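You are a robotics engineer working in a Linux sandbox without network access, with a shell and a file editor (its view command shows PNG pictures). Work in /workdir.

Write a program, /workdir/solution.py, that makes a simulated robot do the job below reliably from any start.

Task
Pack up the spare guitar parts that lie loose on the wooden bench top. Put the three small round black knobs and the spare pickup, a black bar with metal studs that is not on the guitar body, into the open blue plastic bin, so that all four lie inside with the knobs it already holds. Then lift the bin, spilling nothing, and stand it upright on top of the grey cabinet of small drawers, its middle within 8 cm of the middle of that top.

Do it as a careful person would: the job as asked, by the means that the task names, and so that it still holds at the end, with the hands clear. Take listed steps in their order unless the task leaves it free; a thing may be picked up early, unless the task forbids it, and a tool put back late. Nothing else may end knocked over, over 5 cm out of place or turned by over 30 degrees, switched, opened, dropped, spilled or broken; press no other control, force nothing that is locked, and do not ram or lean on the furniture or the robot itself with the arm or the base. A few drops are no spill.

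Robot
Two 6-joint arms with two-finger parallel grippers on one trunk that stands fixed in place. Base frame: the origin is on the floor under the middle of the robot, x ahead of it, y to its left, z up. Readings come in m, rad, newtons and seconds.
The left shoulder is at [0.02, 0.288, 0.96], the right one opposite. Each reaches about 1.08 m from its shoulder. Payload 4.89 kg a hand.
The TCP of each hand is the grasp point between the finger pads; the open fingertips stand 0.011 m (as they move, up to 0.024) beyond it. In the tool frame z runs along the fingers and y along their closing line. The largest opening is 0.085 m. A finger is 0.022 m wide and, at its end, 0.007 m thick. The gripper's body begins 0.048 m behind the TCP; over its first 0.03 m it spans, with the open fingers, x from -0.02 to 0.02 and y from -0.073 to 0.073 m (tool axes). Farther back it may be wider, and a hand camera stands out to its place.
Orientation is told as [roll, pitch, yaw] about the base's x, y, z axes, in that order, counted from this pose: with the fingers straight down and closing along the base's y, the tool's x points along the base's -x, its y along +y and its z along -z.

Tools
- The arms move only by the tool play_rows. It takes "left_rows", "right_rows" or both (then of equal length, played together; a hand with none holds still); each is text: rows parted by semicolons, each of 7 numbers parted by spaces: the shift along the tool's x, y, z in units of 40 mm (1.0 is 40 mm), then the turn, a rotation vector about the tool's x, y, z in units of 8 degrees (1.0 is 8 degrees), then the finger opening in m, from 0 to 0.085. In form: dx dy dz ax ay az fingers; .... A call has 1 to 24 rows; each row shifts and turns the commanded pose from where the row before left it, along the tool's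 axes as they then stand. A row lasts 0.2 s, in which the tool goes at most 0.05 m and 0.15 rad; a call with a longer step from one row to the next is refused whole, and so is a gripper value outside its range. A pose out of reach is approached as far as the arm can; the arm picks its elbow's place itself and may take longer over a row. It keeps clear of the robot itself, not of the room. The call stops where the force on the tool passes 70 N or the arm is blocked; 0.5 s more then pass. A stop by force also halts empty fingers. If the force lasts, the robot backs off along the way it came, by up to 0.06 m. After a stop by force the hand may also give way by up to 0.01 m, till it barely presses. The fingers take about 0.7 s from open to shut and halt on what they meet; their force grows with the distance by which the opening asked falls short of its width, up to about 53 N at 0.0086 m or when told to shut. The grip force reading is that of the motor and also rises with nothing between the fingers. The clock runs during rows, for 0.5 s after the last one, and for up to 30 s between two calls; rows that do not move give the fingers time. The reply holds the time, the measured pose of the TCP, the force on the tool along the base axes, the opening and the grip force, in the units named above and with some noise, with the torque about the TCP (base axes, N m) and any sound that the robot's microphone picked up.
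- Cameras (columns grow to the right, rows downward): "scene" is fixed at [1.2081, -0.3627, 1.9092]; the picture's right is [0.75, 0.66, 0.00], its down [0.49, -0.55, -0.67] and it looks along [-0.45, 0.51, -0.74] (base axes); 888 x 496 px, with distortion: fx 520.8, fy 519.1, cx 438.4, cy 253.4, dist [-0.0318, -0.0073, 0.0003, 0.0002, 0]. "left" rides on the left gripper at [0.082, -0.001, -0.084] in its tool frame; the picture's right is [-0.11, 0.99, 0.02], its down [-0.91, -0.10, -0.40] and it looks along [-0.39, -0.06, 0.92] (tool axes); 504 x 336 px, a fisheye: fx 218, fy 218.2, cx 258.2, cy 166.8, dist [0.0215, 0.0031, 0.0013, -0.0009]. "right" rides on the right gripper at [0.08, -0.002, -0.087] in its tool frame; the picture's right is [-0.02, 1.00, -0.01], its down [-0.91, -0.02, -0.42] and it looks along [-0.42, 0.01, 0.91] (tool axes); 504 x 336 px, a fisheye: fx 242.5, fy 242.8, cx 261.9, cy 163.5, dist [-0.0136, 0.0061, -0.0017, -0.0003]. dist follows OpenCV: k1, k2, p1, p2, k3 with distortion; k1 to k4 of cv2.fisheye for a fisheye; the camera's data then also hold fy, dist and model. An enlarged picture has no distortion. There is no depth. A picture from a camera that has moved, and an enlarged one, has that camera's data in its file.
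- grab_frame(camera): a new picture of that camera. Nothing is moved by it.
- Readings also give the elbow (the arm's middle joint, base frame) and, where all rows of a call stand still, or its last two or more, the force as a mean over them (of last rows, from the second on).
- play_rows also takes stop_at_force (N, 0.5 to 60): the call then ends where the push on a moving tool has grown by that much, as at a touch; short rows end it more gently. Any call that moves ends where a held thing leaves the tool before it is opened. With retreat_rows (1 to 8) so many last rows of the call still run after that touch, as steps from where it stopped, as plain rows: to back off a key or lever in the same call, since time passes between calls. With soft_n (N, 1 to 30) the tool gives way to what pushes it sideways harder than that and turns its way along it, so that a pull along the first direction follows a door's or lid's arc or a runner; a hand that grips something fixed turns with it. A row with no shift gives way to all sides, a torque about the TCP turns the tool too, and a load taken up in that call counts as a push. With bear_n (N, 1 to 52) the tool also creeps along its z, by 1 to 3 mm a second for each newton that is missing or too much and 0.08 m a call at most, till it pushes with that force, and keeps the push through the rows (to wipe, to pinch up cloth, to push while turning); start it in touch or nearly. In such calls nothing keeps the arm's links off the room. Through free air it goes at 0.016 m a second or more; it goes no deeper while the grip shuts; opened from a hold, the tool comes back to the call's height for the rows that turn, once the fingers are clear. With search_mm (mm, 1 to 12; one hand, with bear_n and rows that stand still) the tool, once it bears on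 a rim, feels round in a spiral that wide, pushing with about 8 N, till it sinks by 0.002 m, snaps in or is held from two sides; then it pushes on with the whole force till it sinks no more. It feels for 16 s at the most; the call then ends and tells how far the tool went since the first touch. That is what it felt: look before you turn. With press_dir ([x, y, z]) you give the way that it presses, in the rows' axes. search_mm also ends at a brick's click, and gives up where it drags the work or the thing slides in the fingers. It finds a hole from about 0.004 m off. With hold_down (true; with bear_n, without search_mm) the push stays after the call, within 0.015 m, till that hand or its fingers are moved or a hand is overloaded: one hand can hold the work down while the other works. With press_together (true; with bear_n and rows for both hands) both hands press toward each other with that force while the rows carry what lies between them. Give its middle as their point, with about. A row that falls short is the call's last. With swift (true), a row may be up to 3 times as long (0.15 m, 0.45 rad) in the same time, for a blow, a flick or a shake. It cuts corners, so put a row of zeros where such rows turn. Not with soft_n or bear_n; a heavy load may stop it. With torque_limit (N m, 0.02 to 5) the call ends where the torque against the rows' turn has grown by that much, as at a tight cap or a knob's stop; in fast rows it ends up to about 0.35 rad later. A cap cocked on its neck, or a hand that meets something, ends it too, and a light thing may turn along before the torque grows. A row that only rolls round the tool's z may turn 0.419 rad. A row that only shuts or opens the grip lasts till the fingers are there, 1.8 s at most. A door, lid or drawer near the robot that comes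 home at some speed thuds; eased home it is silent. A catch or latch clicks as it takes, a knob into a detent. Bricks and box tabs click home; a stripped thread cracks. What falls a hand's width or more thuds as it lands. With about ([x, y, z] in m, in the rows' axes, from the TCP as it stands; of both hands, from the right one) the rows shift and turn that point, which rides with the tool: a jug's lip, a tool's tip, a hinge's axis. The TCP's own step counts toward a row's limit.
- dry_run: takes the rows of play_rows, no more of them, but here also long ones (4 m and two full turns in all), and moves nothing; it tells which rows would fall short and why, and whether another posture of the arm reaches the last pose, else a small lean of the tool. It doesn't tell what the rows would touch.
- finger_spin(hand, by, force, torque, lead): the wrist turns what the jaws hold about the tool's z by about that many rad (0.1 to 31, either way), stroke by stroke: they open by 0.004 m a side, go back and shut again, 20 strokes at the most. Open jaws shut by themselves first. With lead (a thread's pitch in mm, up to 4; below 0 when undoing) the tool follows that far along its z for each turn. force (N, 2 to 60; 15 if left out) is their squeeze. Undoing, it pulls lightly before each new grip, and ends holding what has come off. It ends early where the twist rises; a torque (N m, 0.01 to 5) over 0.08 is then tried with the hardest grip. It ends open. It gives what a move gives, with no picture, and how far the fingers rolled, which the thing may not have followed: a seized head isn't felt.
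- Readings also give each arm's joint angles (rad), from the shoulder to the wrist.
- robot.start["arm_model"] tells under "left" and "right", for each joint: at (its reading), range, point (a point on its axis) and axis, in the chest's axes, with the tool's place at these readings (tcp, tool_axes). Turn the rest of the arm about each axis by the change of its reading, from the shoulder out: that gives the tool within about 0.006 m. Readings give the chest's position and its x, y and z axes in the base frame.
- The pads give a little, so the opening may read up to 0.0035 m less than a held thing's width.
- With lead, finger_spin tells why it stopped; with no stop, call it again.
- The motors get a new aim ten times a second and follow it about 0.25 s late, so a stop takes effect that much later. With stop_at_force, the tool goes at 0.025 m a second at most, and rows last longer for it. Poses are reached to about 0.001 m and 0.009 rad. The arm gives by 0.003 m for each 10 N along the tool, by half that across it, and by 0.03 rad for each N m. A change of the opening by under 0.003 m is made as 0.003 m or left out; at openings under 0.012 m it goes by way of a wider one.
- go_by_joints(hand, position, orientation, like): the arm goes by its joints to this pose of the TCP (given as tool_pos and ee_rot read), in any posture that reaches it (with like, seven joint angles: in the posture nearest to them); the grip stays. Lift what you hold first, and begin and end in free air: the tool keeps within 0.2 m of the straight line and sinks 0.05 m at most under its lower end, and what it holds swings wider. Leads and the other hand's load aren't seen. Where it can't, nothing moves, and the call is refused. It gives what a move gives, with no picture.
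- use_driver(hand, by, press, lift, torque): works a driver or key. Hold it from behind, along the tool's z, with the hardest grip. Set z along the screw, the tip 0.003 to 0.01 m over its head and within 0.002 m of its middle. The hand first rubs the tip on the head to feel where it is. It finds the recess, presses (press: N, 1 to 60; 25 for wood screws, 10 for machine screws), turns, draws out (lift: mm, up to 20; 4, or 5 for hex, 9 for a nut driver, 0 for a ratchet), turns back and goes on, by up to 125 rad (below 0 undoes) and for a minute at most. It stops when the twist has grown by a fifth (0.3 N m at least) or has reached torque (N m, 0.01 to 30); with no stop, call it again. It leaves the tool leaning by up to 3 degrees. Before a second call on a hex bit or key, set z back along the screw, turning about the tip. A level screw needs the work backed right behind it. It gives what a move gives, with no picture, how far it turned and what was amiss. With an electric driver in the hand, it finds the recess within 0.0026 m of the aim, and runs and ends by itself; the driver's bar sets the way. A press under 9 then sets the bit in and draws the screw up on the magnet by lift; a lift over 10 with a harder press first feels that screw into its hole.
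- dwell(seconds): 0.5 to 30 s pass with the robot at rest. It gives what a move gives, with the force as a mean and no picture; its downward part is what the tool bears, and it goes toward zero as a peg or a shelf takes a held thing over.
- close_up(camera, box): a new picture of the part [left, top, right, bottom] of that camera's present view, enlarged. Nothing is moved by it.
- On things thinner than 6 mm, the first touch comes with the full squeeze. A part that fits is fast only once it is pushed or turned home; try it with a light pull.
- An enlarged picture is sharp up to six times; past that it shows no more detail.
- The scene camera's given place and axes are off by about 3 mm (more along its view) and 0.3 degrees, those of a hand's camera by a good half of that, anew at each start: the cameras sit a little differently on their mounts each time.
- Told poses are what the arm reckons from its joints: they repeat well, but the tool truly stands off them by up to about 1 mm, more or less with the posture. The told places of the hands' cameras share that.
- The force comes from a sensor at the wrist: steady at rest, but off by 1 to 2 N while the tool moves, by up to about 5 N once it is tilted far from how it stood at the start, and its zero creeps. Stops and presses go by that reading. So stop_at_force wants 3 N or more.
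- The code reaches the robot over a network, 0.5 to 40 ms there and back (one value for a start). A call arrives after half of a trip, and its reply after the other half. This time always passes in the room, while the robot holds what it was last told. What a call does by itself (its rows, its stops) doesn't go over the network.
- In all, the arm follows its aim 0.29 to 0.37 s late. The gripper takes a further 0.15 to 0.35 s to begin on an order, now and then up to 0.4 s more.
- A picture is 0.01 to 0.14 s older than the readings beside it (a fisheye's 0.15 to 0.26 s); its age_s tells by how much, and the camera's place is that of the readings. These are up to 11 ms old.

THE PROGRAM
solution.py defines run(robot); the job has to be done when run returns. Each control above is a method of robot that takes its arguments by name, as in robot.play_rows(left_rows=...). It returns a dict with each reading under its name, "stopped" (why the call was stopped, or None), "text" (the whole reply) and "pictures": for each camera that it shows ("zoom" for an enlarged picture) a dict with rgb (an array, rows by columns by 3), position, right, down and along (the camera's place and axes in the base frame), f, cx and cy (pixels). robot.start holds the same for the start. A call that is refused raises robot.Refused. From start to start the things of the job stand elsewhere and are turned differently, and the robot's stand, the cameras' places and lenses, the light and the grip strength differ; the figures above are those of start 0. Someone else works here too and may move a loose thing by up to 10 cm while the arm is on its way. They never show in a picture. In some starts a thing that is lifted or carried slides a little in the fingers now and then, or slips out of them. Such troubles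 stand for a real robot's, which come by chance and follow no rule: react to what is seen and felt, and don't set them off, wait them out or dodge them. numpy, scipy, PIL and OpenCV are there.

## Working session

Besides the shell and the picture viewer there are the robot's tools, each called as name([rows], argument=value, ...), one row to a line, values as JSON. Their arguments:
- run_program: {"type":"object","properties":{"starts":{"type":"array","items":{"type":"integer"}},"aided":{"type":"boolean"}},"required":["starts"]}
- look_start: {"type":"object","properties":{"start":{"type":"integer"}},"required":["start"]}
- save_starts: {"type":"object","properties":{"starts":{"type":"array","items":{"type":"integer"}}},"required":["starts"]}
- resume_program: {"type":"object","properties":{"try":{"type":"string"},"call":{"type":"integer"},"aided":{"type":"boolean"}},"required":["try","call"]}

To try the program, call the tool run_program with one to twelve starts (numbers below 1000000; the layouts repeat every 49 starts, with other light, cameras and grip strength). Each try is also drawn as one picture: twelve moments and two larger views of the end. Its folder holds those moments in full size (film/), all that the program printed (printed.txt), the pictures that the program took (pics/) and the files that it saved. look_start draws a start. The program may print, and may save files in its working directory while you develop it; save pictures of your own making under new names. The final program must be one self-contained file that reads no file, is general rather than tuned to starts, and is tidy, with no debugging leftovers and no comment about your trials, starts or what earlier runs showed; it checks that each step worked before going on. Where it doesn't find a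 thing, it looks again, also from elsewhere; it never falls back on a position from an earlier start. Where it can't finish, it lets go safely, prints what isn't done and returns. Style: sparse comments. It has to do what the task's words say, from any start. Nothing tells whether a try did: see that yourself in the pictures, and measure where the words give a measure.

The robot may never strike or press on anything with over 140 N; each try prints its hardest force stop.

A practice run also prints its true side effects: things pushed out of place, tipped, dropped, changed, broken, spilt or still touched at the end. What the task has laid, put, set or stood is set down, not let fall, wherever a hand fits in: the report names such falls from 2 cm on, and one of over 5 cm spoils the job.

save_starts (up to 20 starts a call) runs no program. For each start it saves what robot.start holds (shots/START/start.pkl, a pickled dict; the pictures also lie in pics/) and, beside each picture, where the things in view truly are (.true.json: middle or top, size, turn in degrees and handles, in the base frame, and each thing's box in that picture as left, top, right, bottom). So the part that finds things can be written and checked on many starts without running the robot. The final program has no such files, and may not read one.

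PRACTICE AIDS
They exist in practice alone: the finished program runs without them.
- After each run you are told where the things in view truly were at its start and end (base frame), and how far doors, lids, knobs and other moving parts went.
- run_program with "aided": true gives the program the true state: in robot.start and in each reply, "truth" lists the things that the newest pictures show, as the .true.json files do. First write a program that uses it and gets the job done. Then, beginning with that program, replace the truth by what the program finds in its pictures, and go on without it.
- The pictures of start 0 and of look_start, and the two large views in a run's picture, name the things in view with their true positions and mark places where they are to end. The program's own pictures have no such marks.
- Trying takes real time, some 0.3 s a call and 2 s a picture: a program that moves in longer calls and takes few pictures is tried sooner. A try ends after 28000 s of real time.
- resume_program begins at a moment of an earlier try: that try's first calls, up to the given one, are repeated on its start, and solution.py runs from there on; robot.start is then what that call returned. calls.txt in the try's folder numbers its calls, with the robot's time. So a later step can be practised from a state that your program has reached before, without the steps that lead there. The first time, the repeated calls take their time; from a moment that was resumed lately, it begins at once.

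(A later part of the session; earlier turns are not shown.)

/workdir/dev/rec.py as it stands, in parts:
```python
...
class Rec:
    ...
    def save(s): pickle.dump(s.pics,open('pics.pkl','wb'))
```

run_program(starts=[39,40,41,42,43,44,45,46,47,48])

```text
start 39: the program ran to its end; ended at 427 s after 219 calls; force stops 0; side effects: none; picture: runs/045_start39/film.png
truly, at the start (base frame, m): control knob middle [0.297, 0.333, 0.824], turned 47.0 degrees; knob bin middle [0.421, -0.142, 0.877], turned -154.0 degrees; control knob middle [0.331, 0.007, 0.824], turned -46.0 degrees; control knob middle [0.388, 0.071, 0.824], turned -104.0 degrees; spare pickup middle [0.319, 0.145, 0.825], turned -76.0 degrees; parts cabinet top top [1.075, 0.23, 1.105], turned -83.0 degrees
truly, at the end (base frame, m): control knob middle [1.164, 0.228, 1.117], turned -42.0 degrees; knob bin middle [1.078, 0.227, 1.166], turned -118.0 degrees; control knob middle [1.157, 0.199, 1.117], turned 25.0 degrees; control knob middle [1.134, 0.157, 1.117], turned -126.0 degrees; spare pickup middle [1.12, 0.193, 1.118], turned 76.0 degrees; parts cabinet top top [1.075, 0.23, 1.105], turned -83.0 degrees; sanding block middle [1.103, 0.107, 1.409], turned -84.0 degrees; dome knob middle [1.037, 0.292, 1.118], turned -118.0 degrees; dome knob middle [1.033, 0.212, 1.118], turned 117.0 degrees; barrel knob middle [1.056, 0.237, 1.116], turned 70.0 degrees; skirted knob middle [1.071, 0.271, 1.116], turned 23.0 degrees; skirted knob middle [1.076, 0.186, 1.116], turned -102.0 degrees; potentiometer middle [1.016, 0.37, 1.053], turned -83.0 degrees; winder crank middle [0.781, 0.254, 0.962], turned to 0.0 degrees (shut 0.0, open 360.0)
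truly, parts that move: E tuning key turns from 0 (shut) to 360 (open) degrees: -0 at the start, -0 to -0 on the way, -0 at the end; A tuning key turns from 0 (shut) to 360 (open) degrees: -0 at the start, -0 to -0 on the way, -0 at the end; D tuning key turns from 0 (shut) to 360 (open) degrees: -0 at the start, -0 to -0 on the way, -0 at the end; G tuning key turns from 0 (shut) to 360 (open) degrees: -0 at the start, -0 to -0 on the way, -0 at the end; winder crank turns from 0 (shut) to 360 (open) degrees: 0 at the start, 0 to 0 on the way, 0 at the end; winder bobbin turns from 0 (shut) to 360 (open) degrees: 0 at the start, 0 to 0 on the way, 0 at the end; top second parts cabinet drawer slides from 0 (shut) to 120 (open) mm: 0 at the start, 0 to 0 on the way, 0 at the end; top left parts cabinet drawer slides from 0 (shut) to 120 (open) mm: 0 at the start, 0 to 0 on the way, 0 at the end
Setback: the knob was not gripped.
The bin is packed and stands on the cabinet.

start 40: the program ran to its end; ended at 368 s after 188 calls; force stops 0; side effects: none; picture: runs/045_start40/film.png
truly, at the start (base frame, m): control knob middle [0.433, 0.077, 0.89], turned 75.0 degrees; knob bin middle [0.685, -0.064, 0.947], turned -11.0 degrees; control knob middle [0.487, 0.21, 0.89], turned -58.0 degrees; control knob middle [0.524, 0.036, 0.89], turned 121.0 degrees; spare pickup middle [0.597, 0.137, 0.891], turned 69.0 degrees; parts cabinet top top [0.997, 0.739, 1.192], turned -40.0 degrees
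truly, at the end (base frame, m): knob bin middle [0.957, 0.754, 1.257], turned 86.0 degrees; sanding block middle [1.11, 0.664, 1.518], turned -41.0 degrees; barrel knob middle [0.983, 0.756, 1.203], turned -86.0 degrees; potentiometer middle [0.848, 0.805, 1.134], turned -40.0 degrees; dome knob middle [0.995, 0.789, 1.206], turned -39.0 degrees; top left parts cabinet drawer middle [0.879, 0.831, 1.138], slid to 0.0 (shut 0.0, open 0.129)
truly, parts that move: E tuning key turns from 0 (shut) to 360 (open) degrees: -0 at the start, -0 to -0 on the way, -0 at the end; A tuning key turns from 0 (shut) to 360 (open) degrees: -0 at the start, -0 to -0 on the way, -0 at the end; D tuning key turns from 0 (shut) to 360 (open) degrees: -0 at the start, -0 to -0 on the way, -0 at the end; G tuning key turns from 0 (shut) to 360 (open) degrees: -0 at the start, -0 to -0 on the way, -0 at the end; winder crank turns from 0 (shut) to 360 (open) degrees: 0 at the start, 0 to 0 on the way, 0 at the end; winder bobbin turns from 0 (shut) to 360 (open) degrees: 0 at the start, 0 to 0 on the way, 0 at the end; top left parts cabinet drawer slides from 0 (shut) to 129 (open) mm: 0 at the start, 0 to 0 on the way, 0 at the end; top second parts cabinet drawer slides from 0 (shut) to 129 (open) mm: 0 at the start, 0 to 0 on the way, 0 at the end
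The bin is packed and stands on the cabinet.

start 41: the program ran to its end; ended at 411 s after 198 calls; force stops 0; side effects: spare pickup was let fall 4 cm into its place; picture: runs/045_start41/film.png
truly, at the start (base frame, m): control knob middle [0.667, 0.254, 0.815], turned -1.0 degrees; knob bin middle [0.775, -0.222, 0.867], turned -90.0 degrees; control knob middle [0.453, 0.284, 0.815], turned -9.0 degrees; control knob middle [0.55, -0.117, 0.815], turned 135.0 degrees; spare pickup middle [0.392, 0.083, 0.816], turned -161.0 degrees; parts cabinet top top [0.983, 0.604, 1.093], turned -47.0 degrees
truly, at the end (base frame, m): knob bin middle [0.984, 0.606, 1.152], turned -107.0 degrees; control knob middle [1.082, 0.613, 1.104], turned -20.0 degrees; spare pickup middle [1.049, 0.586, 1.105], turned 78.0 degrees; sanding block middle [1.077, 0.523, 1.409], turned -48.0 degrees; barrel knob middle [0.961, 0.612, 1.103], turned 81.0 degrees; potentiometer middle [0.854, 0.682, 1.04], turned -47.0 degrees; skirted knob middle [0.969, 0.647, 1.103], turned 34.0 degrees
truly, parts that move: E tuning key turns from 0 (shut) to 360 (open) degrees: -0 at the start, -0 to -0 on the way, -0 at the end; A tuning key turns from 0 (shut) to 360 (open) degrees: -0 at the start, -0 to -0 on the way, -0 at the end; D tuning key turns from 0 (shut) to 360 (open) degrees: -0 at the start, -0 to -0 on the way, -0 at the end; G tuning key turns from 0 (shut) to 360 (open) degrees: -0 at the start, -0 to -0 on the way, -0 at the end; winder crank turns from 0 (shut) to 360 (open) degrees: 0 at the start, 0 to 0 on the way, 0 at the end; winder bobbin turns from 0 (shut) to 360 (open) degrees: 0 at the start, 0 to 0 on the way, 0 at the end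; top left parts cabinet drawer slides from 0 (shut) to 119 (open) mm: 0 at the start, 0 to 0 on the way, 0 at the end; top second parts cabinet drawer slides from 0 (shut) to 119 (open) mm: 0 at the start, 0 to 0 on the way, 0 at the end
Setback: the pickup slipped out of the fingers.
The bin is packed and stands on the cabinet.

start 42: the program ran to its end; ended at 897 s after 478 calls; force stops 0; side effects: none; picture: runs/045_start42/film.png
truly, at the start (base frame, m): control knob middle [0.411, 0.275, 0.922], turned -8.0 degrees; knob bin middle [0.823, -0.129, 0.98], turned 66.0 degrees; control knob middle [0.548, 0.21, 0.922], turned -85.0 degrees; control knob middle [0.665, 0.001, 0.922], turned 166.0 degrees; spare pickup middle [0.479, 0.016, 0.923], turned 56.0 degrees; parts cabinet top top [1.008, 0.731, 1.235], turned -41.0 degrees
truly, at the end (base frame, m): knob bin middle [0.958, 0.736, 1.302], turned 89.0 degrees; sanding block middle [1.124, 0.652, 1.572], turned -42.0 degrees; potentiometer middle [0.854, 0.802, 1.175], turned -41.0 degrees; dome knob middle [0.995, 0.773, 1.25], turned -36.0 degrees
truly, parts that move: E tuning key turns from 0 (shut) to 360 (open) degrees: -0 at the start, -0 to -0 on the way, -0 at the end; A tuning key turns from 0 (shut) to 360 (open) degrees: -0 at the start, -0 to -0 on the way, -0 at the end; D tuning key turns from 0 (shut) to 360 (open) degrees: -0 at the start, -0 to -0 on the way, -0 at the end; G tuning key turns from 0 (shut) to 360 (open) degrees: -0 at the start, -0 to -0 on the way, -0 at the end; winder crank turns from 0 (shut) to 360 (open) degrees: 0 at the start, 0 to 0 on the way, 0 at the end; winder bobbin turns from 0 (shut) to 360 (open) degrees: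 0 at the start, 0 to 0 on the way, 0 at the end; top left parts cabinet drawer slides from 0 (shut) to 134 (open) mm: 0 at the start, 0 to 0 on the way, 0 at the end; top third parts cabinet drawer slides from 0 (shut) to 134 (open) mm: 0 at the start, 0 to 0 on the way, 0 at the end
Setback: what the right hand held has slipped out.
Setback: the knob has not arrived in the bin.
Setback: the knob slipped out of the fingers.
Setback: what the right hand held has slipped out.
Setback: the knob has not arrived in the bin.
Setback: what the right hand held has slipped out.
Setback: the pickup has not arrived in the bin.
Setback: what the right hand held has slipped out.
Setback: the pickup has not arrived in the bin.
The bin is packed and stands on the cabinet.

start 43: the program ran to its end; ended at 410 s after 191 calls; force stops 0; side effects: none; picture: runs/045_start43/film.png
truly, at the start (base frame, m): control knob middle [0.479, 0.412, 0.903], turned 64.0 degrees; knob bin middle [0.781, -0.322, 0.961], turned -164.0 degrees; control knob middle [0.385, 0.322, 0.903], turned 146.0 degrees; control knob middle [0.496, 0.047, 0.903], turned -134.0 degrees; spare pickup middle [0.423, -0.074, 0.904], turned 109.0 degrees; parts cabinet top top [1.038, 0.615, 1.213], turned -47.0 degrees
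truly, at the end (base frame, m): knob bin middle [1.002, 0.634, 1.279], turned -97.0 degrees; control knob middle [1.096, 0.66, 1.226], turned 33.0 degrees; control knob middle [1.103, 0.62, 1.226], turned -178.0 degrees; spare pickup middle [1.068, 0.608, 1.227], turned 87.0 degrees; dome knob middle [0.962, 0.601, 1.227], turned 138.0 degrees; barrel knob middle [0.975, 0.636, 1.224], turned 91.0 degrees; skirted knob middle [0.977, 0.677, 1.225], turned 44.0 degrees; sanding block middle [1.144, 0.524, 1.549], turned -48.0 degrees; dome knob middle [1.023, 0.634, 1.227], turned -128.0 degrees; barrel knob middle [1.017, 0.67, 1.224], turned -175.0 degrees; potentiometer middle [0.894, 0.701, 1.156], turned -47.0 degrees
truly, parts that move: E tuning key turns from 0 (shut) to 360 (open) degrees: -0 at the start, -0 to -0 on the way, -0 at the end; A tuning key turns from 0 (shut) to 360 (open) degrees: -0 at the start, -0 to -0 on the way, -0 at the end; D tuning key turns from 0 (shut) to 360 (open) degrees: -0 at the start, -0 to -0 on the way, -0 at the end; G tuning key turns from 0 (shut) to 360 (open) degrees: -0 at the start, -0 to -0 on the way, -0 at the end; winder crank turns from 0 (shut) to 360 (open) degrees: 0 at the start, 0 to 0 on the way, 0 at the end; winder bobbin turns from 0 (shut) to 360 (open) degrees: 0 at the start, 0 to 0 on the way, 0 at the end; top left parts cabinet drawer slides from 0 (shut) to 133 (open) mm: 0 at the start, 0 to 0 on the way, 0 at the end; top second parts cabinet drawer slides from 0 (shut) to 133 (open) mm: 0 at the start, 0 to 0 on the way, 0 at the end
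The bin is packed and stands on the cabinet.

start 44: the program ran to its end; ended at 386 s after 186 calls; force stops 0; side effects: none; picture: runs/045_start44/film.png
truly, at the start (base frame, m): control knob middle [0.261, 0.264, 0.875], turned -65.0 degrees; knob bin middle [0.563, -0.126, 0.931], turned 177.0 degrees; control knob middle [0.314, 0.053, 0.875], turned -93.0 degrees; control knob middle [0.442, 0.193, 0.875], turned -122.0 degrees; spare pickup middle [0.389, 0.076, 0.876], turned -22.0 degrees; parts cabinet top top [1.0, 0.625, 1.174], turned -48.0 degrees
truly, at the end (base frame, m): knob bin middle [0.994, 0.626, 1.239], turned -107.0 degrees; control knob middle [1.084, 0.63, 1.187], turned 20.0 degrees; spare pickup middle [1.057, 0.597, 1.188], turned 74.0 degrees; dome knob middle [0.94, 0.687, 1.188], turned -108.0 degrees; sanding block middle [1.099, 0.535, 1.497], turned -49.0 degrees; barrel knob middle [0.97, 0.633, 1.185], turned 81.0 degrees; skirted knob middle [0.979, 0.671, 1.186], turned 34.0 degrees; potentiometer middle [0.862, 0.712, 1.117], turned -48.0 degrees
truly, parts that move: E tuning key turns from 0 (shut) to 360 (open) degrees: -0 at the start, -0 to -0 on the way, -0 at the end; A tuning key turns from 0 (shut) to 360 (open) degrees: -0 at the start, -0 to -0 on the way, -0 at the end; D tuning key turns from 0 (shut) to 360 (open) degrees: -0 at the start, -0 to -0 on the way, -0 at the end; G tuning key turns from 0 (shut) to 360 (open) degrees: -0 at the start, -0 to -0 on the way, -0 at the end; winder bobbin turns from 0 (shut) to 360 (open) degrees: 0 at the start, 0 to 0 on the way, 0 at the end; winder crank turns from 0 (shut) to 360 (open) degrees: 0 at the start, 0 to 0 on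 the way, 0 at the end; top left parts cabinet drawer slides from 0 (shut) to 128 (open) mm: 0 at the start, 0 to 0 on the way, 0 at the end; top second parts cabinet drawer slides from 0 (shut) to 128 (open) mm: 0 at the start, 0 to 0 on the way, 0 at the end
The bin is packed and stands on the cabinet.

start 45: the program ran to its end; ended at 681 s after 374 calls; force stops 0; side effects: dome knob tipped; skirted knob tipped; barrel knob tipped; skirted knob tipped; barrel knob tipped; barrel knob tipped; picture: runs/045_start45/film.png
truly, at the start (base frame, m): control knob middle [0.422, 0.193, 0.92], turned 32.0 degrees; knob bin middle [0.703, -0.173, 0.979], turned 9.0 degrees; control knob middle [0.246, 0.167, 0.92], turned -67.0 degrees; control knob middle [0.439, -0.076, 0.92], turned -170.0 degrees; spare pickup middle [0.431, 0.057, 0.921], turned -8.0 degrees; parts cabinet top top [1.04, 0.635, 1.233], turned -45.0 degrees
truly, at the end (base frame, m): knob bin middle [0.992, 0.644, 1.3], turned 80.0 degrees; spare pickup middle [1.009, 0.659, 1.247], turned 132.0 degrees; sanding block middle [1.15, 0.547, 1.57], turned -46.0 degrees; barrel knob middle [1.026, 0.679, 1.25], turned 59.0 degrees; potentiometer middle [0.891, 0.717, 1.176], turned -45.0 degrees; barrel knob middle [1.042, 0.675, 1.25], turned -117.0 degrees; skirted knob middle [1.051, 0.641, 1.248], turned -80.0 degrees; skirted knob middle [1.035, 0.698, 1.245], turned -155.0 degrees; top left parts cabinet drawer middle [0.926, 0.741, 1.177], slid to 0.0 (shut 0.0, open 0.134)
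truly, parts that move: E tuning key turns from 0 (shut) to 360 (open) degrees: -0 at the start, -0 to -0 on the way, -0 at the end; A tuning key turns from 0 (shut) to 360 (open) degrees: -0 at the start, -0 to -0 on the way, -0 at the end; D tuning key turns from 0 (shut) to 360 (open) degrees: -0 at the start, -0 to -0 on the way, -0 at the end; G tuning key turns from 0 (shut) to 360 (open) degrees: -0 at the start, -0 to -0 on the way, -0 at the end; winder crank turns from 0 (shut) to 360 (open) degrees: 0 at the start, 0 to 0 on the way, 0 at the end; winder bobbin turns from 0 (shut) to 360 (open) degrees: 0 at the start, 0 to 0 on the way, 0 at the end; top left parts cabinet drawer slides from 0 (shut) to 134 (open) mm: 0 at the start, 0 to 0 on the way, 0 at the end; top third parts cabinet drawer slides from 0 (shut) to 134 (open) mm: 0 at the start, 0 to 0 on the way, 0 at the end
Setback: the knob was not gripped.
Setback: what the right hand held has slipped out.
Setback: the pickup has not arrived in the bin.
Setback: what the left hand held has slipped out.
Setback: what the left hand held has slipped out.
The bin is packed and stands on the cabinet.

start 46: the program ran to its end; ended at 387 s after 191 calls; force stops 0; side effects: none; picture: runs/045_start46/film.png
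truly, at the start (base frame, m): control knob middle [0.708, 0.176, 0.826], turned -151.0 degrees; knob bin middle [0.629, -0.183, 0.878], turned 162.0 degrees; control knob middle [0.405, 0.144, 0.826], turned 98.0 degrees; control knob middle [0.553, 0.085, 0.826], turned -33.0 degrees; spare pickup middle [0.409, -0.03, 0.827], turned -55.0 degrees; parts cabinet top top [1.034, 0.515, 1.106], turned -50.0 degrees
truly, at the end (base frame, m): knob bin middle [1.034, 0.519, 1.166], turned -104.0 degrees; control knob middle [1.115, 0.535, 1.117], turned -92.0 degrees; control knob middle [1.109, 0.501, 1.117], turned 59.0 degrees; spare pickup middle [1.072, 0.495, 1.118], turned 80.0 degrees; parts cabinet top top [1.034, 0.515, 1.106], turned -50.0 degrees; dome knob middle [0.994, 0.493, 1.119], turned 131.0 degrees; dome knob middle [0.98, 0.573, 1.119], turned -104.0 degrees; sanding block middle [1.124, 0.428, 1.408], turned -51.0 degrees; barrel knob middle [1.011, 0.524, 1.116], turned 84.0 degrees; potentiometer middle [0.908, 0.599, 1.054], turned -50.0 degrees; skirted knob middle [1.017, 0.56, 1.116], turned 37.0 degrees; dome knob middle [1.047, 0.518, 1.119], turned -136.0 degrees; top left parts cabinet drawer middle [0.94, 0.618, 1.056], slid to 0.0 (shut 0.0, open 0.12); tone capacitor middle [0.966, 0.527, 1.042], turned -50.0 degrees
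truly, parts that move: E tuning key turns from 0 (shut) to 360 (open) degrees: -0 at the start, -0 to -0 on the way, -0 at the end; A tuning key turns from 0 (shut) to 360 (open) degrees: -0 at the start, -0 to -0 on the way, -0 at the end; D tuning key turns from 0 (shut) to 360 (open) degrees: -0 at the start, -0 to -0 on the way, -0 at the end; G tuning key turns from 0 (shut) to 360 (open) degrees: -0 at the start, -0 to -0 on the way, -0 at the end; winder bobbin turns from 0 (shut) to 360 (open) degrees: 0 at the start, 0 to 0 on the way, 0 at the end; winder crank turns from 0 (shut) to 360 (open) degrees: 0 at the start, 0 to 0 on the way, 0 at the end; top left parts cabinet drawer slides from 0 (shut) to 120 (open) mm: 0 at the start, 0 to 0 on the way, 0 at the end; top second parts cabinet drawer slides from 0 (shut) to 120 (open) mm: 0 at the start, 0 to 0 on the way, 0 at the end
The bin is packed and stands on the cabinet.

start 47: the program ran to its end; ended at 544 s after 293 calls; force stops 0; side effects: dome knob tipped; skirted knob tipped; barrel knob tipped; picture: runs/045_start47/film.png
truly, at the start (base frame, m): control knob middle [0.292, 0.203, 0.817], turned 4.0 degrees; knob bin middle [0.759, -0.164, 0.869], turned -57.0 degrees; control knob middle [0.565, 0.089, 0.817], turned 80.0 degrees; control knob middle [0.516, 0.073, 0.817], turned 39.0 degrees; spare pickup middle [0.433, 0.099, 0.818], turned 17.0 degrees; parts cabinet top top [0.938, 0.669, 1.096], turned -40.0 degrees
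truly, at the end (base frame, m): knob bin middle [0.941, 0.667, 1.155], turned -15.0 degrees; sanding block middle [1.041, 0.599, 1.395], turned -41.0 degrees; potentiometer middle [0.8, 0.73, 1.042], turned -40.0 degrees; skirted knob middle [0.951, 0.588, 1.109], turned 133.0 degrees; top left parts cabinet drawer middle [0.829, 0.754, 1.046], slid to 0.0 (shut 0.0, open 0.119)
truly, parts that move: E tuning key turns from 0 (shut) to 360 (open) degrees: -0 at the start, -0 to -0 on the way, -0 at the end; A tuning key turns from 0 (shut) to 360 (open) degrees: -0 at the start, -0 to -0 on the way, -0 at the end; D tuning key turns from 0 (shut) to 360 (open) degrees: -0 at the start, -0 to -0 on the way, -0 at the end; winder crank turns from 0 (shut) to 360 (open) degrees: 0 at the start, 0 to 0 on the way, 0 at the end; G tuning key turns from 0 (shut) to 360 (open) degrees: -0 at the start, -0 to -0 on the way, -0 at the end; winder bobbin turns from 0 (shut) to 360 (open) degrees: 0 at the start, 0 to 0 on the way, 0 at the end; top left parts cabinet drawer slides from 0 (shut) to 119 (open) mm: 0 at the start, 0 to 0 on the way, 0 at the end; top second parts cabinet drawer slides from 0 (shut) to 119 (open) mm: 0 at the start, 0 to 0 on the way, 0 at the end
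Setback: the knob slipped out of the fingers.
Setback: what the left hand held has slipped out.
Setback: the knob has not arrived in the bin.
Setback: the bin did not come up with the hand.
The bin is packed and stands on the cabinet.

start 48: the program ran to its end; ended at 361 s after 178 calls; force stops 0; side effects: none; picture: runs/045_start48/film.png
truly, at the start (base frame, m): control knob middle [0.307, 0.225, 0.913], turned 169.0 degrees; knob bin middle [0.713, -0.089, 0.971], turned 38.0 degrees; control knob middle [0.374, 0.232, 0.913], turned -170.0 degrees; control knob middle [0.41, 0.048, 0.913], turned 107.0 degrees; spare pickup middle [0.451, 0.143, 0.914], turned -80.0 degrees; parts cabinet top top [0.935, 0.763, 1.223], turned -38.0 degrees
truly, at the end (base frame, m): knob bin middle [0.934, 0.766, 1.289], turned 87.0 degrees; sanding block middle [1.052, 0.689, 1.556], turned -39.0 degrees; potentiometer middle [0.779, 0.826, 1.166], turned -38.0 degrees
truly, parts that move: E tuning key turns from 0 (shut) to 360 (open) degrees: -0 at the start, -0 to -0 on the way, -0 at the end; A tuning key turns from 0 (shut) to 360 (open) degrees: -0 at the start, -0 to -0 on the way, -0 at the end; D tuning key turns from 0 (shut) to 360 (open) degrees: -0 at the start, -0 to -0 on the way, -0 at the end; G tuning key turns from 0 (shut) to 360 (open) degrees: -0 at the start, -0 to -0 on the way, -0 at the end; winder crank turns from 0 (shut) to 360 (open) degrees: 0 at the start, 0 to 0 on the way, 0 at the end; top left parts cabinet drawer slides from 0 (shut) to 132 (open) mm: 0 at the start, 0 to 0 on the way, 0 at the end; winder bobbin turns from 0 (shut) to 360 (open) degrees: 0 at the start, 0 to 0 on the way,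 0 at the end; top second parts cabinet drawer slides from 0 (shut) to 132 (open) mm: 0 at the start, 0 to 0 on the way, 0 at the end
The bin is packed and stands on the cabinet.
```

```bash
cd /workdir; ls runs/045_start47 runs/045_start47/pics | head -100 | tr '\n' ' '; echo; tail -75 runs/045_start47/calls.txt | cut -c1-170
```

```text
runs/045_start47: calls.txt film film.png pics printed.txt solution.py  runs/045_start47/pics: 000_left.json 000_left.png 000_right.json 000_right.png 000_scene.json 000_scene.png 001_scene.json 001_scene.png 003_left.json 003_left.png 005_right.json 005_right.png 010_left.json 010_left.png 011_zoom.json 011_zoom.png 021_left.json 021_left.png 022_zoom.json 022_zoom.png 027_left.json 027_left.png 031_left.json 031_left.png 033_left.json 033_left.png 034_zoom.json 034_zoom.png 035_scene.json 035_scene.png 038_left.json 038_left.png 039_zoom.json 039_zoom.png 043_left.json 043_left.png 044_zoom.json 044_zoom.png 048_left.json 048_left.png 049_zoom.json 049_zoom.png 053_left.json 053_left.png 054_zoom.json 054_zoom.png 062_right.json 062_right.png 063_zoom.json 063_zoom.png 067_right.json 067_right.png 068_zoom.json 068_zoom.png 072_right.json 072_right.png 073_zoom.json 073_zoom.png 083_right.json 083_right.png 084_scene.json 084_scene.png 093_right.json 093_right.png 094_zoom.json 094_zoom.png 097_right.json 097_right.png 098_zoom.json 098_zoom.png 102_right.json 102_right.png 103_zoom.json 103_zoom.png 113_right.json 113_right.png 114_scene.json 114_scene.png 121_right.json 121_right.png 122_zoom.json 122_zoom.png 128_left.json 128_left.png 129_zoom.json 129_zoom.png 134_left.json 134_left.png 135_zoom.json 135_zoom.png 151_right.json 
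219 388.9 s play_rows
220 390.3 s play_rows
221 392.7 s play_rows
222 394.6 s play_rows
223 395.6 s dwell
224 395.6 s grab_frame
225 395.6 s close_up
226 406.8 s play_rows
227 409.4 s play_rows
228 414.8 s play_rows
229 416.6 s play_rows
230 421.5 s play_rows
231 422.6 s dwell
232 424.2 s play_rows
233 425.2 s dwell
234 425.2 s grab_frame
235 425.2 s grab_frame
236 427.3 s play_rows
237 428.4 s dwell
238 429.9 s play_rows
239 430.7 s play_rows
240 433.4 s play_rows
241 435.1 s play_rows
242 436.3 s play_rows
243 440.8 s play_rows
244 441.8 s dwell
245 441.8 s grab_frame
246 441.8 s close_up
247 443.3 s play_rows
248 444.3 s dwell
249 444.3 s grab_frame
250 444.4 s close_up
251 450.3 s play_rows
252 451.8 s play_rows
253 456.6 s play_rows
254 457.6 s dwell
255 457.6 s grab_frame
256 457.6 s close_up
257 462.1 s play_rows
258 463.1 s dwell
259 463.1 s grab_frame
260 463.1 s close_up
261 465.9 s play_rows
262 466.9 s dwell
263 466.9 s grab_frame
264 466.9 s close_up
265 470.7 s play_rows
266 471.7 s dwell
267 471.7 s grab_frame
268 471.8 s close_up
269 483.3 s play_rows
270 484.1 s play_rows
271 489.5 s play_rows
272 491.1 s play_rows
273 495.1 s play_rows
274 496.2 s dwell
275 497.9 s play_rows
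276 498.9 s dwell
277 498.9 s grab_frame
278 498.9 s grab_frame
279 500.9 s play_rows
280 502.0 s dwell
281 507.5 s play_rows
282 509.7 s play_rows
283 522.2 s play_rows
284 524.9 s play_rows
285 530.3 s play_rows
286 533.2 s play_rows
287 537.9 s play_rows
288 541.4 s play_rows
289 542.4 s dwell
290 542.4 s grab_frame
291 542.4 s close_up
292 542.4 s grab_frame
293 543.7 s play_rows
```

View /workdir/runs/045_start47/film.png

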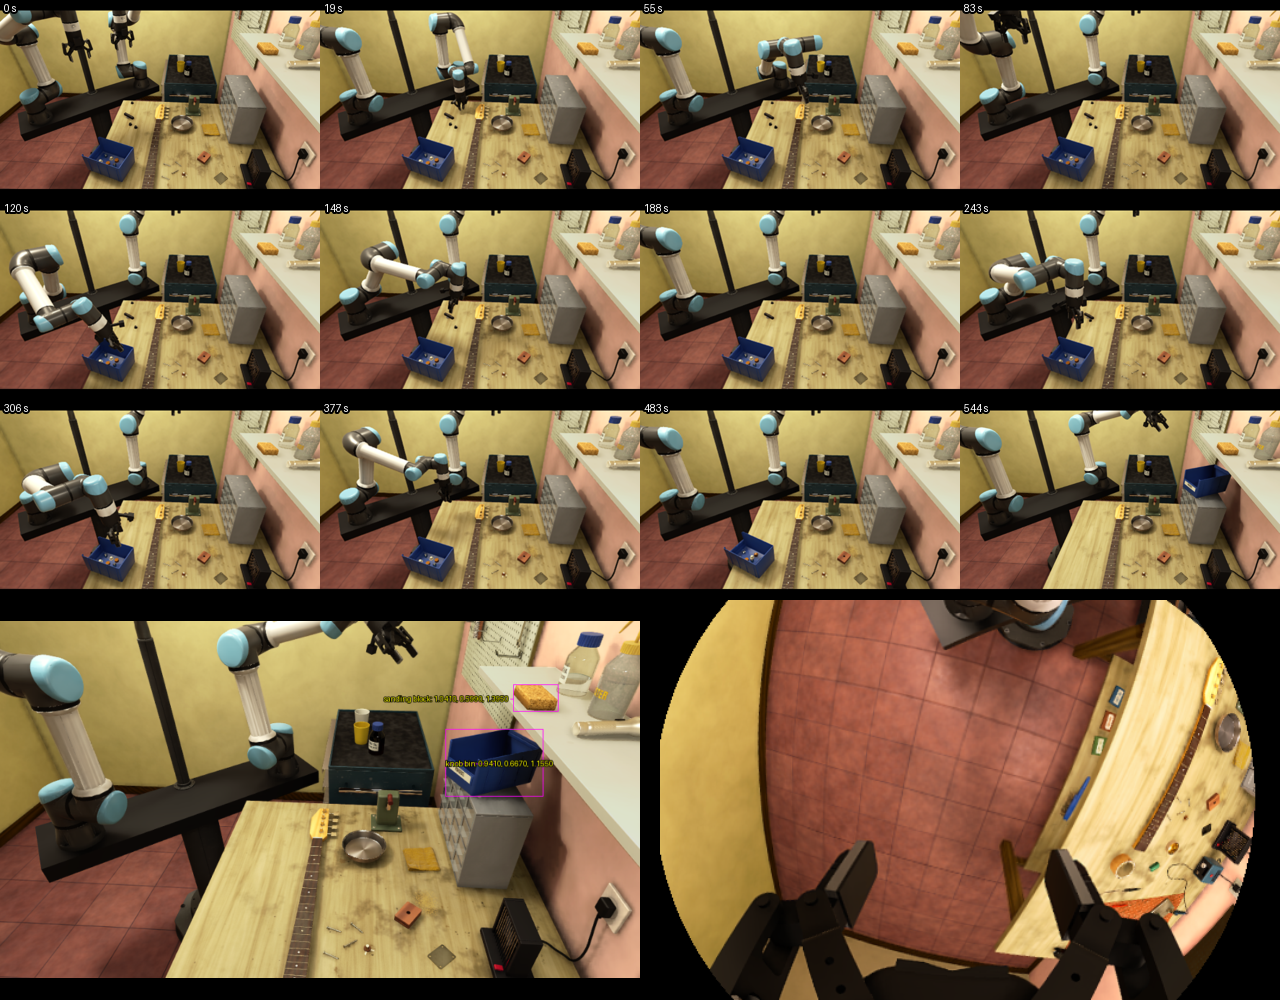

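```bash
cd /workdir && md5sum solution.py && ls runs/045_start47/pics | grep -E 'zoom.png' | tr '\n' ' '; python - <<'E'
from PIL import Image
fs=['094','122','225','246']
ims=[Image.open(f'runs/045_start47/pics/{f}_zoom.png').convert('RGB').resize((600,600)) for f in fs]
W=Image.new('RGB',(1200,1200))
for i,m in enumerate(ims): W.paste(m,(600*(i%2),600*(i//2)))
W.save('view/t.png')
E
echo; tail -130 runs/045_start45/calls.txt | awk '{printf "%s:%s:%s ", $1,$2,substr($4,1,5)}'
```

```text
a771a0cc46e95f4accbd6a6b23bf6054  solution.py
011_zoom.png 022_zoom.png 034_zoom.png 039_zoom.png 044_zoom.png 049_zoom.png 054_zoom.png 063_zoom.png 068_zoom.png 073_zoom.png 094_zoom.png 098_zoom.png 103_zoom.png 122_zoom.png 129_zoom.png 135_zoom.png 152_zoom.png 158_zoom.png 163_zoom.png 168_zoom.png 172_zoom.png 178_zoom.png 182_zoom.png 186_zoom.png 192_zoom.png 196_zoom.png 201_zoom.png 205_zoom.png 209_zoom.png 213_zoom.png 231_zoom.png 236_zoom.png 240_zoom.png 258_zoom.png 280_zoom.png 284_zoom.png 291_zoom.png 295_zoom.png 299_zoom.png 303_zoom.png 328_zoom.png 
245:429.3:close 246:434.1:play_ 247:435.2:dwell 248:435.2:grab_ 249:435.2:close 250:436.8:play_ 251:442.2:play_ 252:444.6:play_ 253:446.2:play_ 254:448.6:play_ 255:451.3:play_ 256:452.3:dwell 257:452.3:grab_ 258:452.3:grab_ 259:458.3:play_ 260:459.9:play_ 261:461.3:play_ 262:464.1:play_ 263:467.8:play_ 264:468.8:dwell 265:468.8:grab_ 266:468.8:close 267:479.1:play_ 268:484.4:play_ 269:486.4:play_ 270:490.1:play_ 271:491.2:dwell 272:493.8:play_ 273:494.8:dwell 274:494.8:grab_ 275:494.8:grab_ 276:496.5:play_ 277:497.6:dwell 278:499.1:play_ 279:500.7:play_ 280:501.5:play_ 281:507.2:play_ 282:509.1:play_ 283:514.5:play_ 284:516.1:play_ 285:517.1:dwell 286:517.1:grab_ 287:517.2:close 288:519.6:play_ 289:520.6:dwell 290:520.6:grab_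 291:520.7:close 292:523.5:play_ 293:524.5:dwell 294:524.5:grab_ 295:524.5:close 296:528.3:play_ 297:529.3:dwell 298:529.4:grab_ 299:529.4:close 300:533.5:play_ 301:534.5:dwell 302:534.5:grab_ 303:534.5:close 304:545.7:play_ 305:548.7:play_ 306:554.1:play_ 307:556.3:play_ 308:559.9:play_ 309:561.0:dwell 310:562.8:play_ 311:563.8:dwell 312:563.8:grab_ 313:563.8:grab_ 314:565.5:play_ 315:566.6:dwell 316:569.4:play_ 317:571.1:play_ 318:571.9:play_ 319:577.5:play_ 320:578.6:play_ 321:584.1:play_ 322:585.5:play_ 323:586.5:dwell 324:586.5:grab_ 325:586.5:close 326:586.8:grab_ 327:587.8:dwell 328:587.8:grab_ 329:588.9:dwell 330:588.9:grab_ 331:591.2:play_ 332:592.2:dwell 333:592.2:grab_ 334:592.2:close 335:595.8:play_ 336:596.8:dwell 337:596.8:grab_ 338:596.8:close 339:601.5:play_ 340:602.5:dwell 341:602.5:grab_ 342:602.5:close 343:605.7:play_ 344:606.7:dwell 345:606.7:grab_ 346:606.8:close 347:609.8:play_ 348:610.9:dwell 349:610.9:grab_ 350:610.9:close 351:620.4:play_ 352:625.8:play_ 353:628.0:play_ 354:631.6:play_ 355:632.7:dwell 356:634.3:play_ 357:635.3:dwell 358:635.3:grab_ 359:635.3:grab_ 360:637.0:play_ 361:638.1:dwell 362:643.5:play_ 363:647.0:play_ 364:659.4:play_ 365:661.9:play_ 366:667.3:play_ 367:670.6:play_ 368:675.0:play_ 369:678.1:play_ 370:679.1:dwell 371:679.1:grab_ 372:679.1:close 373:679.1:grab_ 374:681.3:play_ Traceback (most recent call last):
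  File "<stdin>", line 3, in <module>
    fp = builtins.open(filename, "rb")
FileNotFoundError: [Errno 2] No such file or directory: 'runs/045_start47/pics/225_zoom.png'
```

View /workdir/view/t.png

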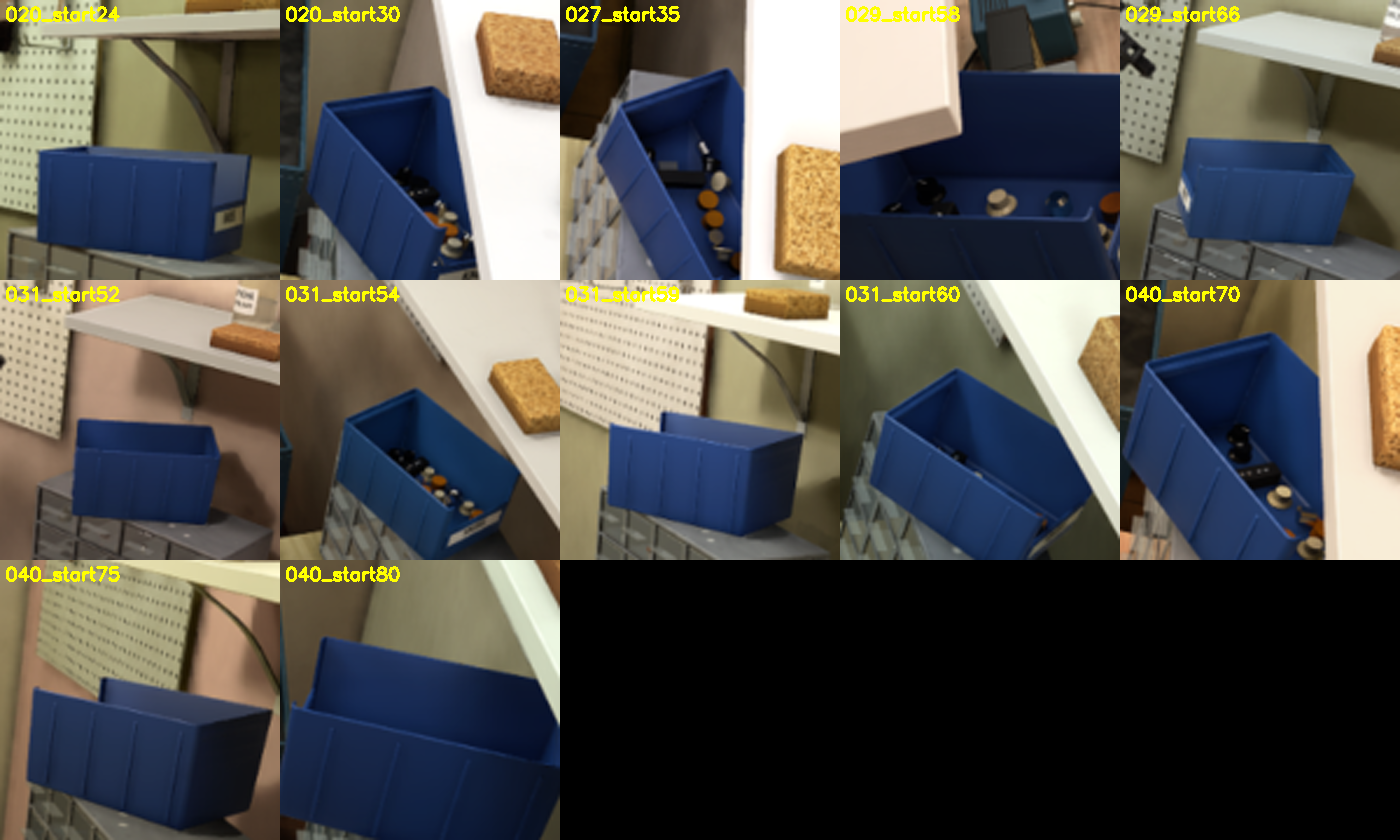

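```bash
cd /workdir && ls runs/045_start45/pics | grep -E 'zoom.png' | tail -16 | tr '\n' ' '; ls runs/045_start47/pics | grep png | tail -26 | tr '\n' ' '; python - <<'E'
from PIL import Image, ImageDraw
fs=['094_zoom','240_zoom','258_zoom','280_zoom']
W=Image.new('RGB',(1100,1100))
for i,f in enumerate(fs):
    m=Image.open(f'runs/045_start47/pics/{f}.png').convert('RGB').resize((550,550)); ImageDraw.Draw(m).text((5,5),f,fill='yellow'); W.paste(m,(550*(i%2),550*(i//2)))
W.save('view/s47.png')
E
```

```text
277_zoom.png 281_zoom.png 286_zoom.png 303_zoom.png 325_zoom.png 329_zoom.png 334_zoom.png 338_zoom.png 342_zoom.png 365_zoom.png 374_zoom.png 378_zoom.png 382_zoom.png 386_zoom.png 390_zoom.png 414_zoom.png 236_zoom.png 239_right.png 240_zoom.png 249_right.png 250_scene.png 257_right.png 258_zoom.png 268_left.png 269_scene.png 279_left.png 280_zoom.png 283_left.png 284_zoom.png 290_right.png 291_zoom.png 294_right.png 295_zoom.png 298_right.png 299_zoom.png 302_right.png 303_zoom.png 313_left.png 314_scene.png 327_left.png 328_zoom.png 329_scene.png 
```

View /workdir/view/s47.png

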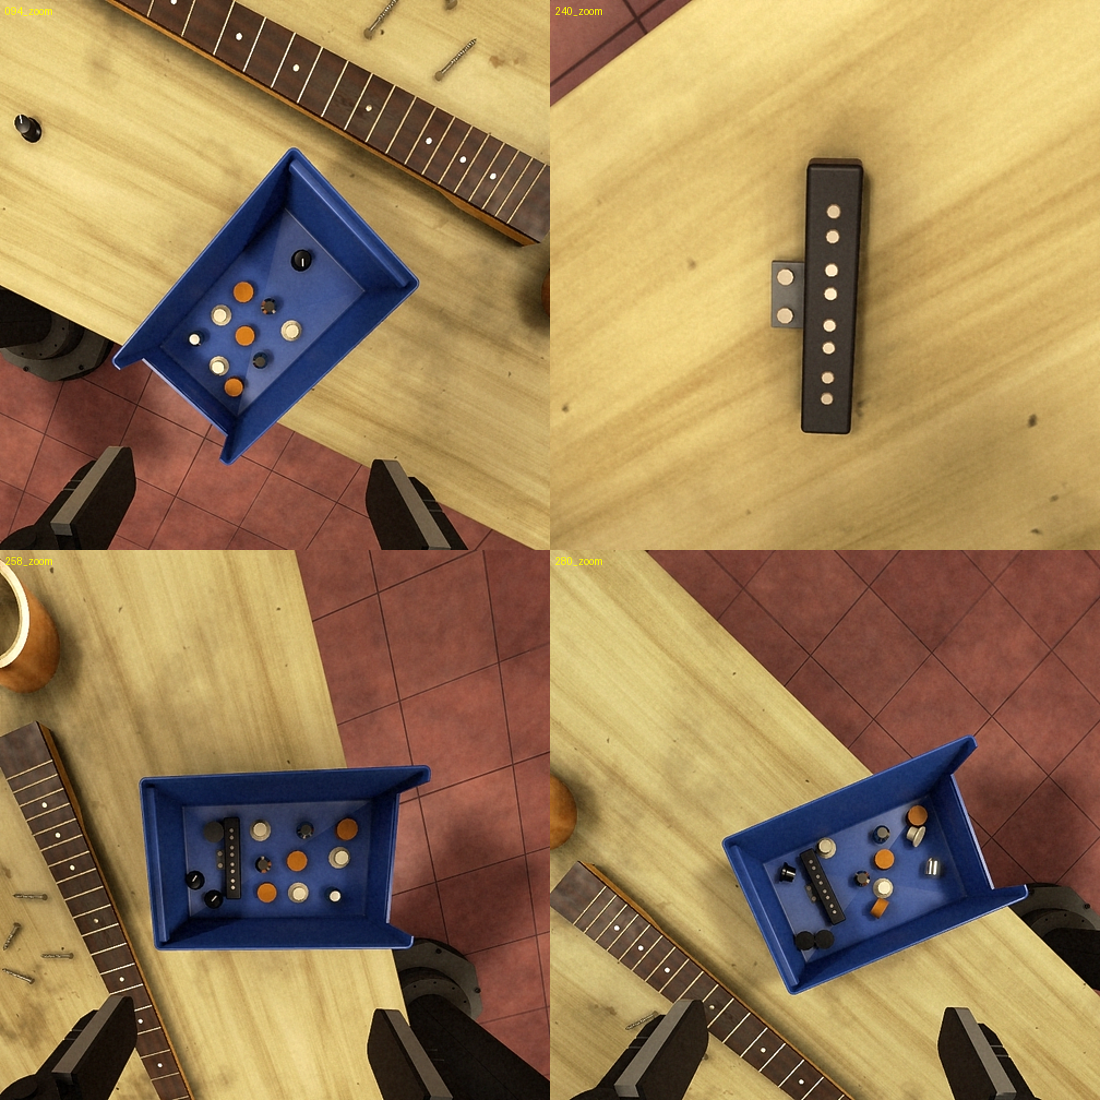

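```bash
cd /workdir && cat > solution.py <<'E'
import time, numpy as np
def run(robot):
    r=robot.start
    print('pose',r['left_tool_pos'],r['left_ee_rot'],r['left_width'],r['left_force'])
    last=None
    for i in range(45):
        r=robot.grab_frame(camera='scene'); T=r['truth']
        b=[t for t in T if t['name']=='knob bin'][0]
        ks=[t for t in T if t['name'].endswith(' knob') and 'control' not in t['name']]
        row=(tuple(np.round(b['centre'],3)),b['tilt'],b.get('turn',b.get('turned')),[t['tilt'] for t in ks])
        if row!=last: print(r.get('clock'),np.array(row[0]),*row[1:],r.get('left_width'),r.get('left_force'),np.round(b['handles'][0],3))
        last=row
        time.sleep(0.02)
E
```

```text
(no output)
```

resume_program(try="045_start47", call=236, aided=true)

```text
start 47: the program ran to its end; ended at 429 s after 45 calls; force stops 0; side effects: knob bin is still touched; spare knob was dropped, not set down; control knob was let fall 6 cm into its place; picture: runs/046_start47/film.png
truly, at the start (base frame, m): control knob middle [0.292, 0.203, 0.817], turned 4.0 degrees; knob bin middle [0.759, -0.164, 0.869], turned -57.0 degrees; control knob middle [0.565, 0.089, 0.817], turned 80.0 degrees; control knob middle [0.516, 0.073, 0.817], turned 39.0 degrees; spare pickup middle [0.433, 0.099, 0.818], turned 17.0 degrees; parts cabinet top top [0.938, 0.669, 1.096], turned -40.0 degrees
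truly, at the end (base frame, m): control knob middle [0.798, -0.094, 0.821], turned -102.0 degrees; knob bin middle [0.756, -0.168, 0.869], turned -58.0 degrees; control knob middle [0.834, -0.162, 0.821], turned 76.0 degrees; control knob middle [0.827, -0.108, 0.821], turned -94.0 degrees; spare pickup middle [0.805, -0.147, 0.822], turned 120.0 degrees; parts cabinet top top [0.938, 0.669, 1.096], turned -40.0 degrees; dome knob middle [0.682, -0.173, 0.823], turned -58.0 degrees; skirted knob middle [0.725, -0.163, 0.82], turned 82.0 degrees; barrel knob middle [0.748, -0.136, 0.82], turned -135.0 degrees; barrel knob middle [0.738, -0.184, 0.82], turned 130.0 degrees; skirted knob middle [0.697, -0.211, 0.82], turned -13.0 degrees; dome knob middle [0.767, -0.158, 0.823], turned -89.0 degrees; bass neck middle [0.762, 0.117, 0.829], turned -40.0 degrees; neck screw middle [0.938, 0.085, 0.813], turned 33.0 degrees; neck screw middle [0.999, 0.031, 0.813], turned 29.0 degrees; neck screw middle [0.999, 0.095, 0.813], turned 85.0 degrees
truly, parts that move: E tuning key turns from 0 (shut) to 360 (open) degrees: -0 at the start, -0 to -0 on the way, -0 at the end; A tuning key turns from 0 (shut) to 360 (open) degrees: -0 at the start, -0 to -0 on the way, -0 at the end; D tuning key turns from 0 (shut) to 360 (open) degrees: -0 at the start, -0 to -0 on the way, -0 at the end; winder crank turns from 0 (shut) to 360 (open) degrees: 0 at the start, 0 to 0 on the way, 0 at the end; G tuning key turns from 0 (shut) to 360 (open) degrees: -0 at the start, -0 to -0 on the way, -0 at the end; winder bobbin turns from 0 (shut) to 360 (open) degrees: 0 at the start, 0 to 0 on the way, 0 at the end; top left parts cabinet drawer slides from 0 (shut) to 119 (open) mm: 0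 at the start, 0 to 0 on the way, 0 at the end; top second parts cabinet drawer slides from 0 (shut) to 119 (open) mm: 0 at the start, 0 to 0 on the way, 0 at the end
pose [0.6784, -0.1348, 0.9354] [-0.007, -0.704, 0.572] 0.0035 [-0.1, -0.9, 2.0]
None [ 0.758 -0.166  0.869] 0 None [0, 0, 0, 0, 0, 0] None None [ 0.667 -0.227  0.871]
None [ 0.757 -0.168  0.869] 0 None [0, 0, 0, 0, 0, 0] None None [ 0.665 -0.227  0.871]
None [ 0.756 -0.168  0.869] 0 None [0, 0, 0, 0, 0, 0] None None [ 0.664 -0.226  0.871]
```

```bash
cd /workdir && cat > /tmp/probe.py <<'E'
import time, numpy as np
def run(robot):
    r=robot.start
    for n in ('left','right'):
        if r[n+'_width']<0.05: print(n,r['clock'],r[n+'_tool_pos'],r[n+'_ee_rot'],r[n+'_width'],r[n+'_force'],r[n+'_torque'],r['stopped']); hand=n
    last=None
    for i in range(8):
        T=robot.grab_frame(camera='scene')['truth']
        b=[t for t in T if t['name']=='knob bin'][0]
        ks=[t for t in T if t['name'].endswith(' knob') and 'control' not in t['name']]
        row=(tuple(np.round(b['centre'],3)),b['tilt'],[t['tilt'] for t in ks])
        if row!=last: print(i,np.array(row[0]),*row[1:])
        last=row
        time.sleep(0.1)
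E
cp /tmp/probe.py solution.py; grep -l "let fall" -r runs --include=*.txt | head; for d in runs/0{20,27,29,31,40,45}_*; do python - $d <<'E'
import sys,os
d=sys.argv[1]; p=d+'/printed.txt'
L=[l.strip() for l in open(p) if 'Setback' in l] if os.path.exists(p) else []
o=[l for i,l in enumerate(L) if 'slipped' in l and not (i+1<len(L) and 'not arrived' in L[i+1])]
if o: print(d,[x[9:40] for x in o])
E
done; cat dev/trace.py | head -60
```

```text
runs/020_start30 ['the knob slipped out of the fin']
runs/027_start35 ['what the left hand held has sli', 'what the left hand held has sli']
runs/029_start58 ['what the left hand held has sli']
runs/040_start71 ['what the left hand held has sli']
runs/045_start41 ['the pickup slipped out of the f']
runs/045_start42 ['the knob slipped out of the fin']
runs/045_start45 ['what the left hand held has sli', 'what the left hand held has sli']
runs/045_start47 ['the knob slipped out of the fin']
LOG=[]
def log(*a): LOG.append(' '.join(str(x) for x in a))
def fmt(x):
    if isinstance(x,Body): return 'B(%s y%.1f s%.3f)'%(x.foot.round(4),wrap(x.yaw)/DEG,x.scale)+(' t%s'%(x.angles[1:]/DEG).round(1) if x.angles[1:].any() else '')
    if isinstance(x,np.ndarray): return ('%s%s'%(x[:3].round(4),(wrap(x[3:])/DEG).round(0))) if x.shape==(6,) else str(x.round(3)) if x.size<5 else '.'
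    if isinstance(x,(float,np.floating)): return '%.5g'%x
    if isinstance(x,Part): return '%s[%.3f %.3f %.0f]%.2f'%(x.kind[0],*x.body.foot[:2],x.body.yaw/DEG,x.score)
    if isinstance(x,list) and x and isinstance(x[0],Part): x=[p for p in sorted(x,key=by_score)[::-1] if p.score>0.9]
    if isinstance(x,(tuple,list)): return '('+' '.join(fmt(y) for y in x[:8])+')'
    if isinstance(x,Arm): return x.name
    return str(x) if isinstance(x,(str,int,bool,np.bool_,type(None))) else '.'
def traced(owner,name,rec,args=True):
    f=owner[name] if isinstance(owner,dict) else getattr(owner,name)
    def g(*a,**k):
        old=rec.tag; rec.tag=old+'/'+name; t=time.process_time()
        try: r=f(*a,**k)
        except Exception as e: log('%5.0f p%d'%(rec.state['clock'],len(rec.pics)),rec.tag,'!!',e); raise
        else: log('%5.0f p%d'%(rec.state['clock'],len(rec.pics)),rec.tag,fmt(a) if args else '','->',fmt(r),'cpu %.1f'%(time.process_time()-t) if time.process_time()-t>2 else ''); return r
        finally: rec.tag=old
    if isinstance(owner,dict): owner[name]=g
    else: setattr(owner,name,g)
def run(robot):
    rec=Rec(robot); SN=[]
    for n in vars(Job).copy():
        if callable(getattr(Job,n)) and n not in('__init__','work','next_step','use','scene','look_at','overviews','holds','parts_in','lay_out','loose_parts','in_reach','forget','follow_leads','withdraw','release','report'): traced(Job,n,rec,n not in('pick','carry_bin','transfer_for'))
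    for n in('feel_down','grip','upward_force','settle'): traced(Arm,n,rec)
    for n in('plan_shelving','fit_cabinet'): traced(globals(),n,rec,False)
    job=Job(rec); f=track_bin; g=Job.next_step
    def refit(views,b,*a):
        r=f(views,b,*a)
        log('        bin',*([fmt(r),'d %.4f overlap %.2f share %.2f'%(displacement(r,b),blue_overlap(views,r),fit_bin(views,r,[0,1,3],(0.004,))[1]),err(r,true_bin(rec.truth)) if rec.truth and named(rec.truth,'knob bin') else ''] if r else ['!! not seen'])); return r
    def step(s):
        if s.bench: SN.append(dict(clock=rec.state['clock'],bin=s.bin,corner=s.bench.corner,bare=np.packbits(s.bench.bare),charted=np.packbits(s.bench.charted),cabinet=s.cabinet,contents=s.contents,leads=list(s.leads),failed_picks=list(s.failed_picks),poses=[a.pose for a in s.arms]))
        g(s)
    globals()['track_bin']=refit; Job.next_step=step
    try: job.work()
    finally:
        job.let_go(); job.report()
        rec.save(); open('log.txt','w').write('\n'.join(LOG)+'\n')
        def plain(x): return ('B',x.foot,x.angles,x.scale) if isinstance(x,Body) else {k:plain(v) for k,v in x.items()} if isinstance(x,dict) else [plain(v) for v in x] if isinstance(x,(list,tuple)) else x
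        pickle.dump(plain(SN),open('snap.pkl','wb'))
```

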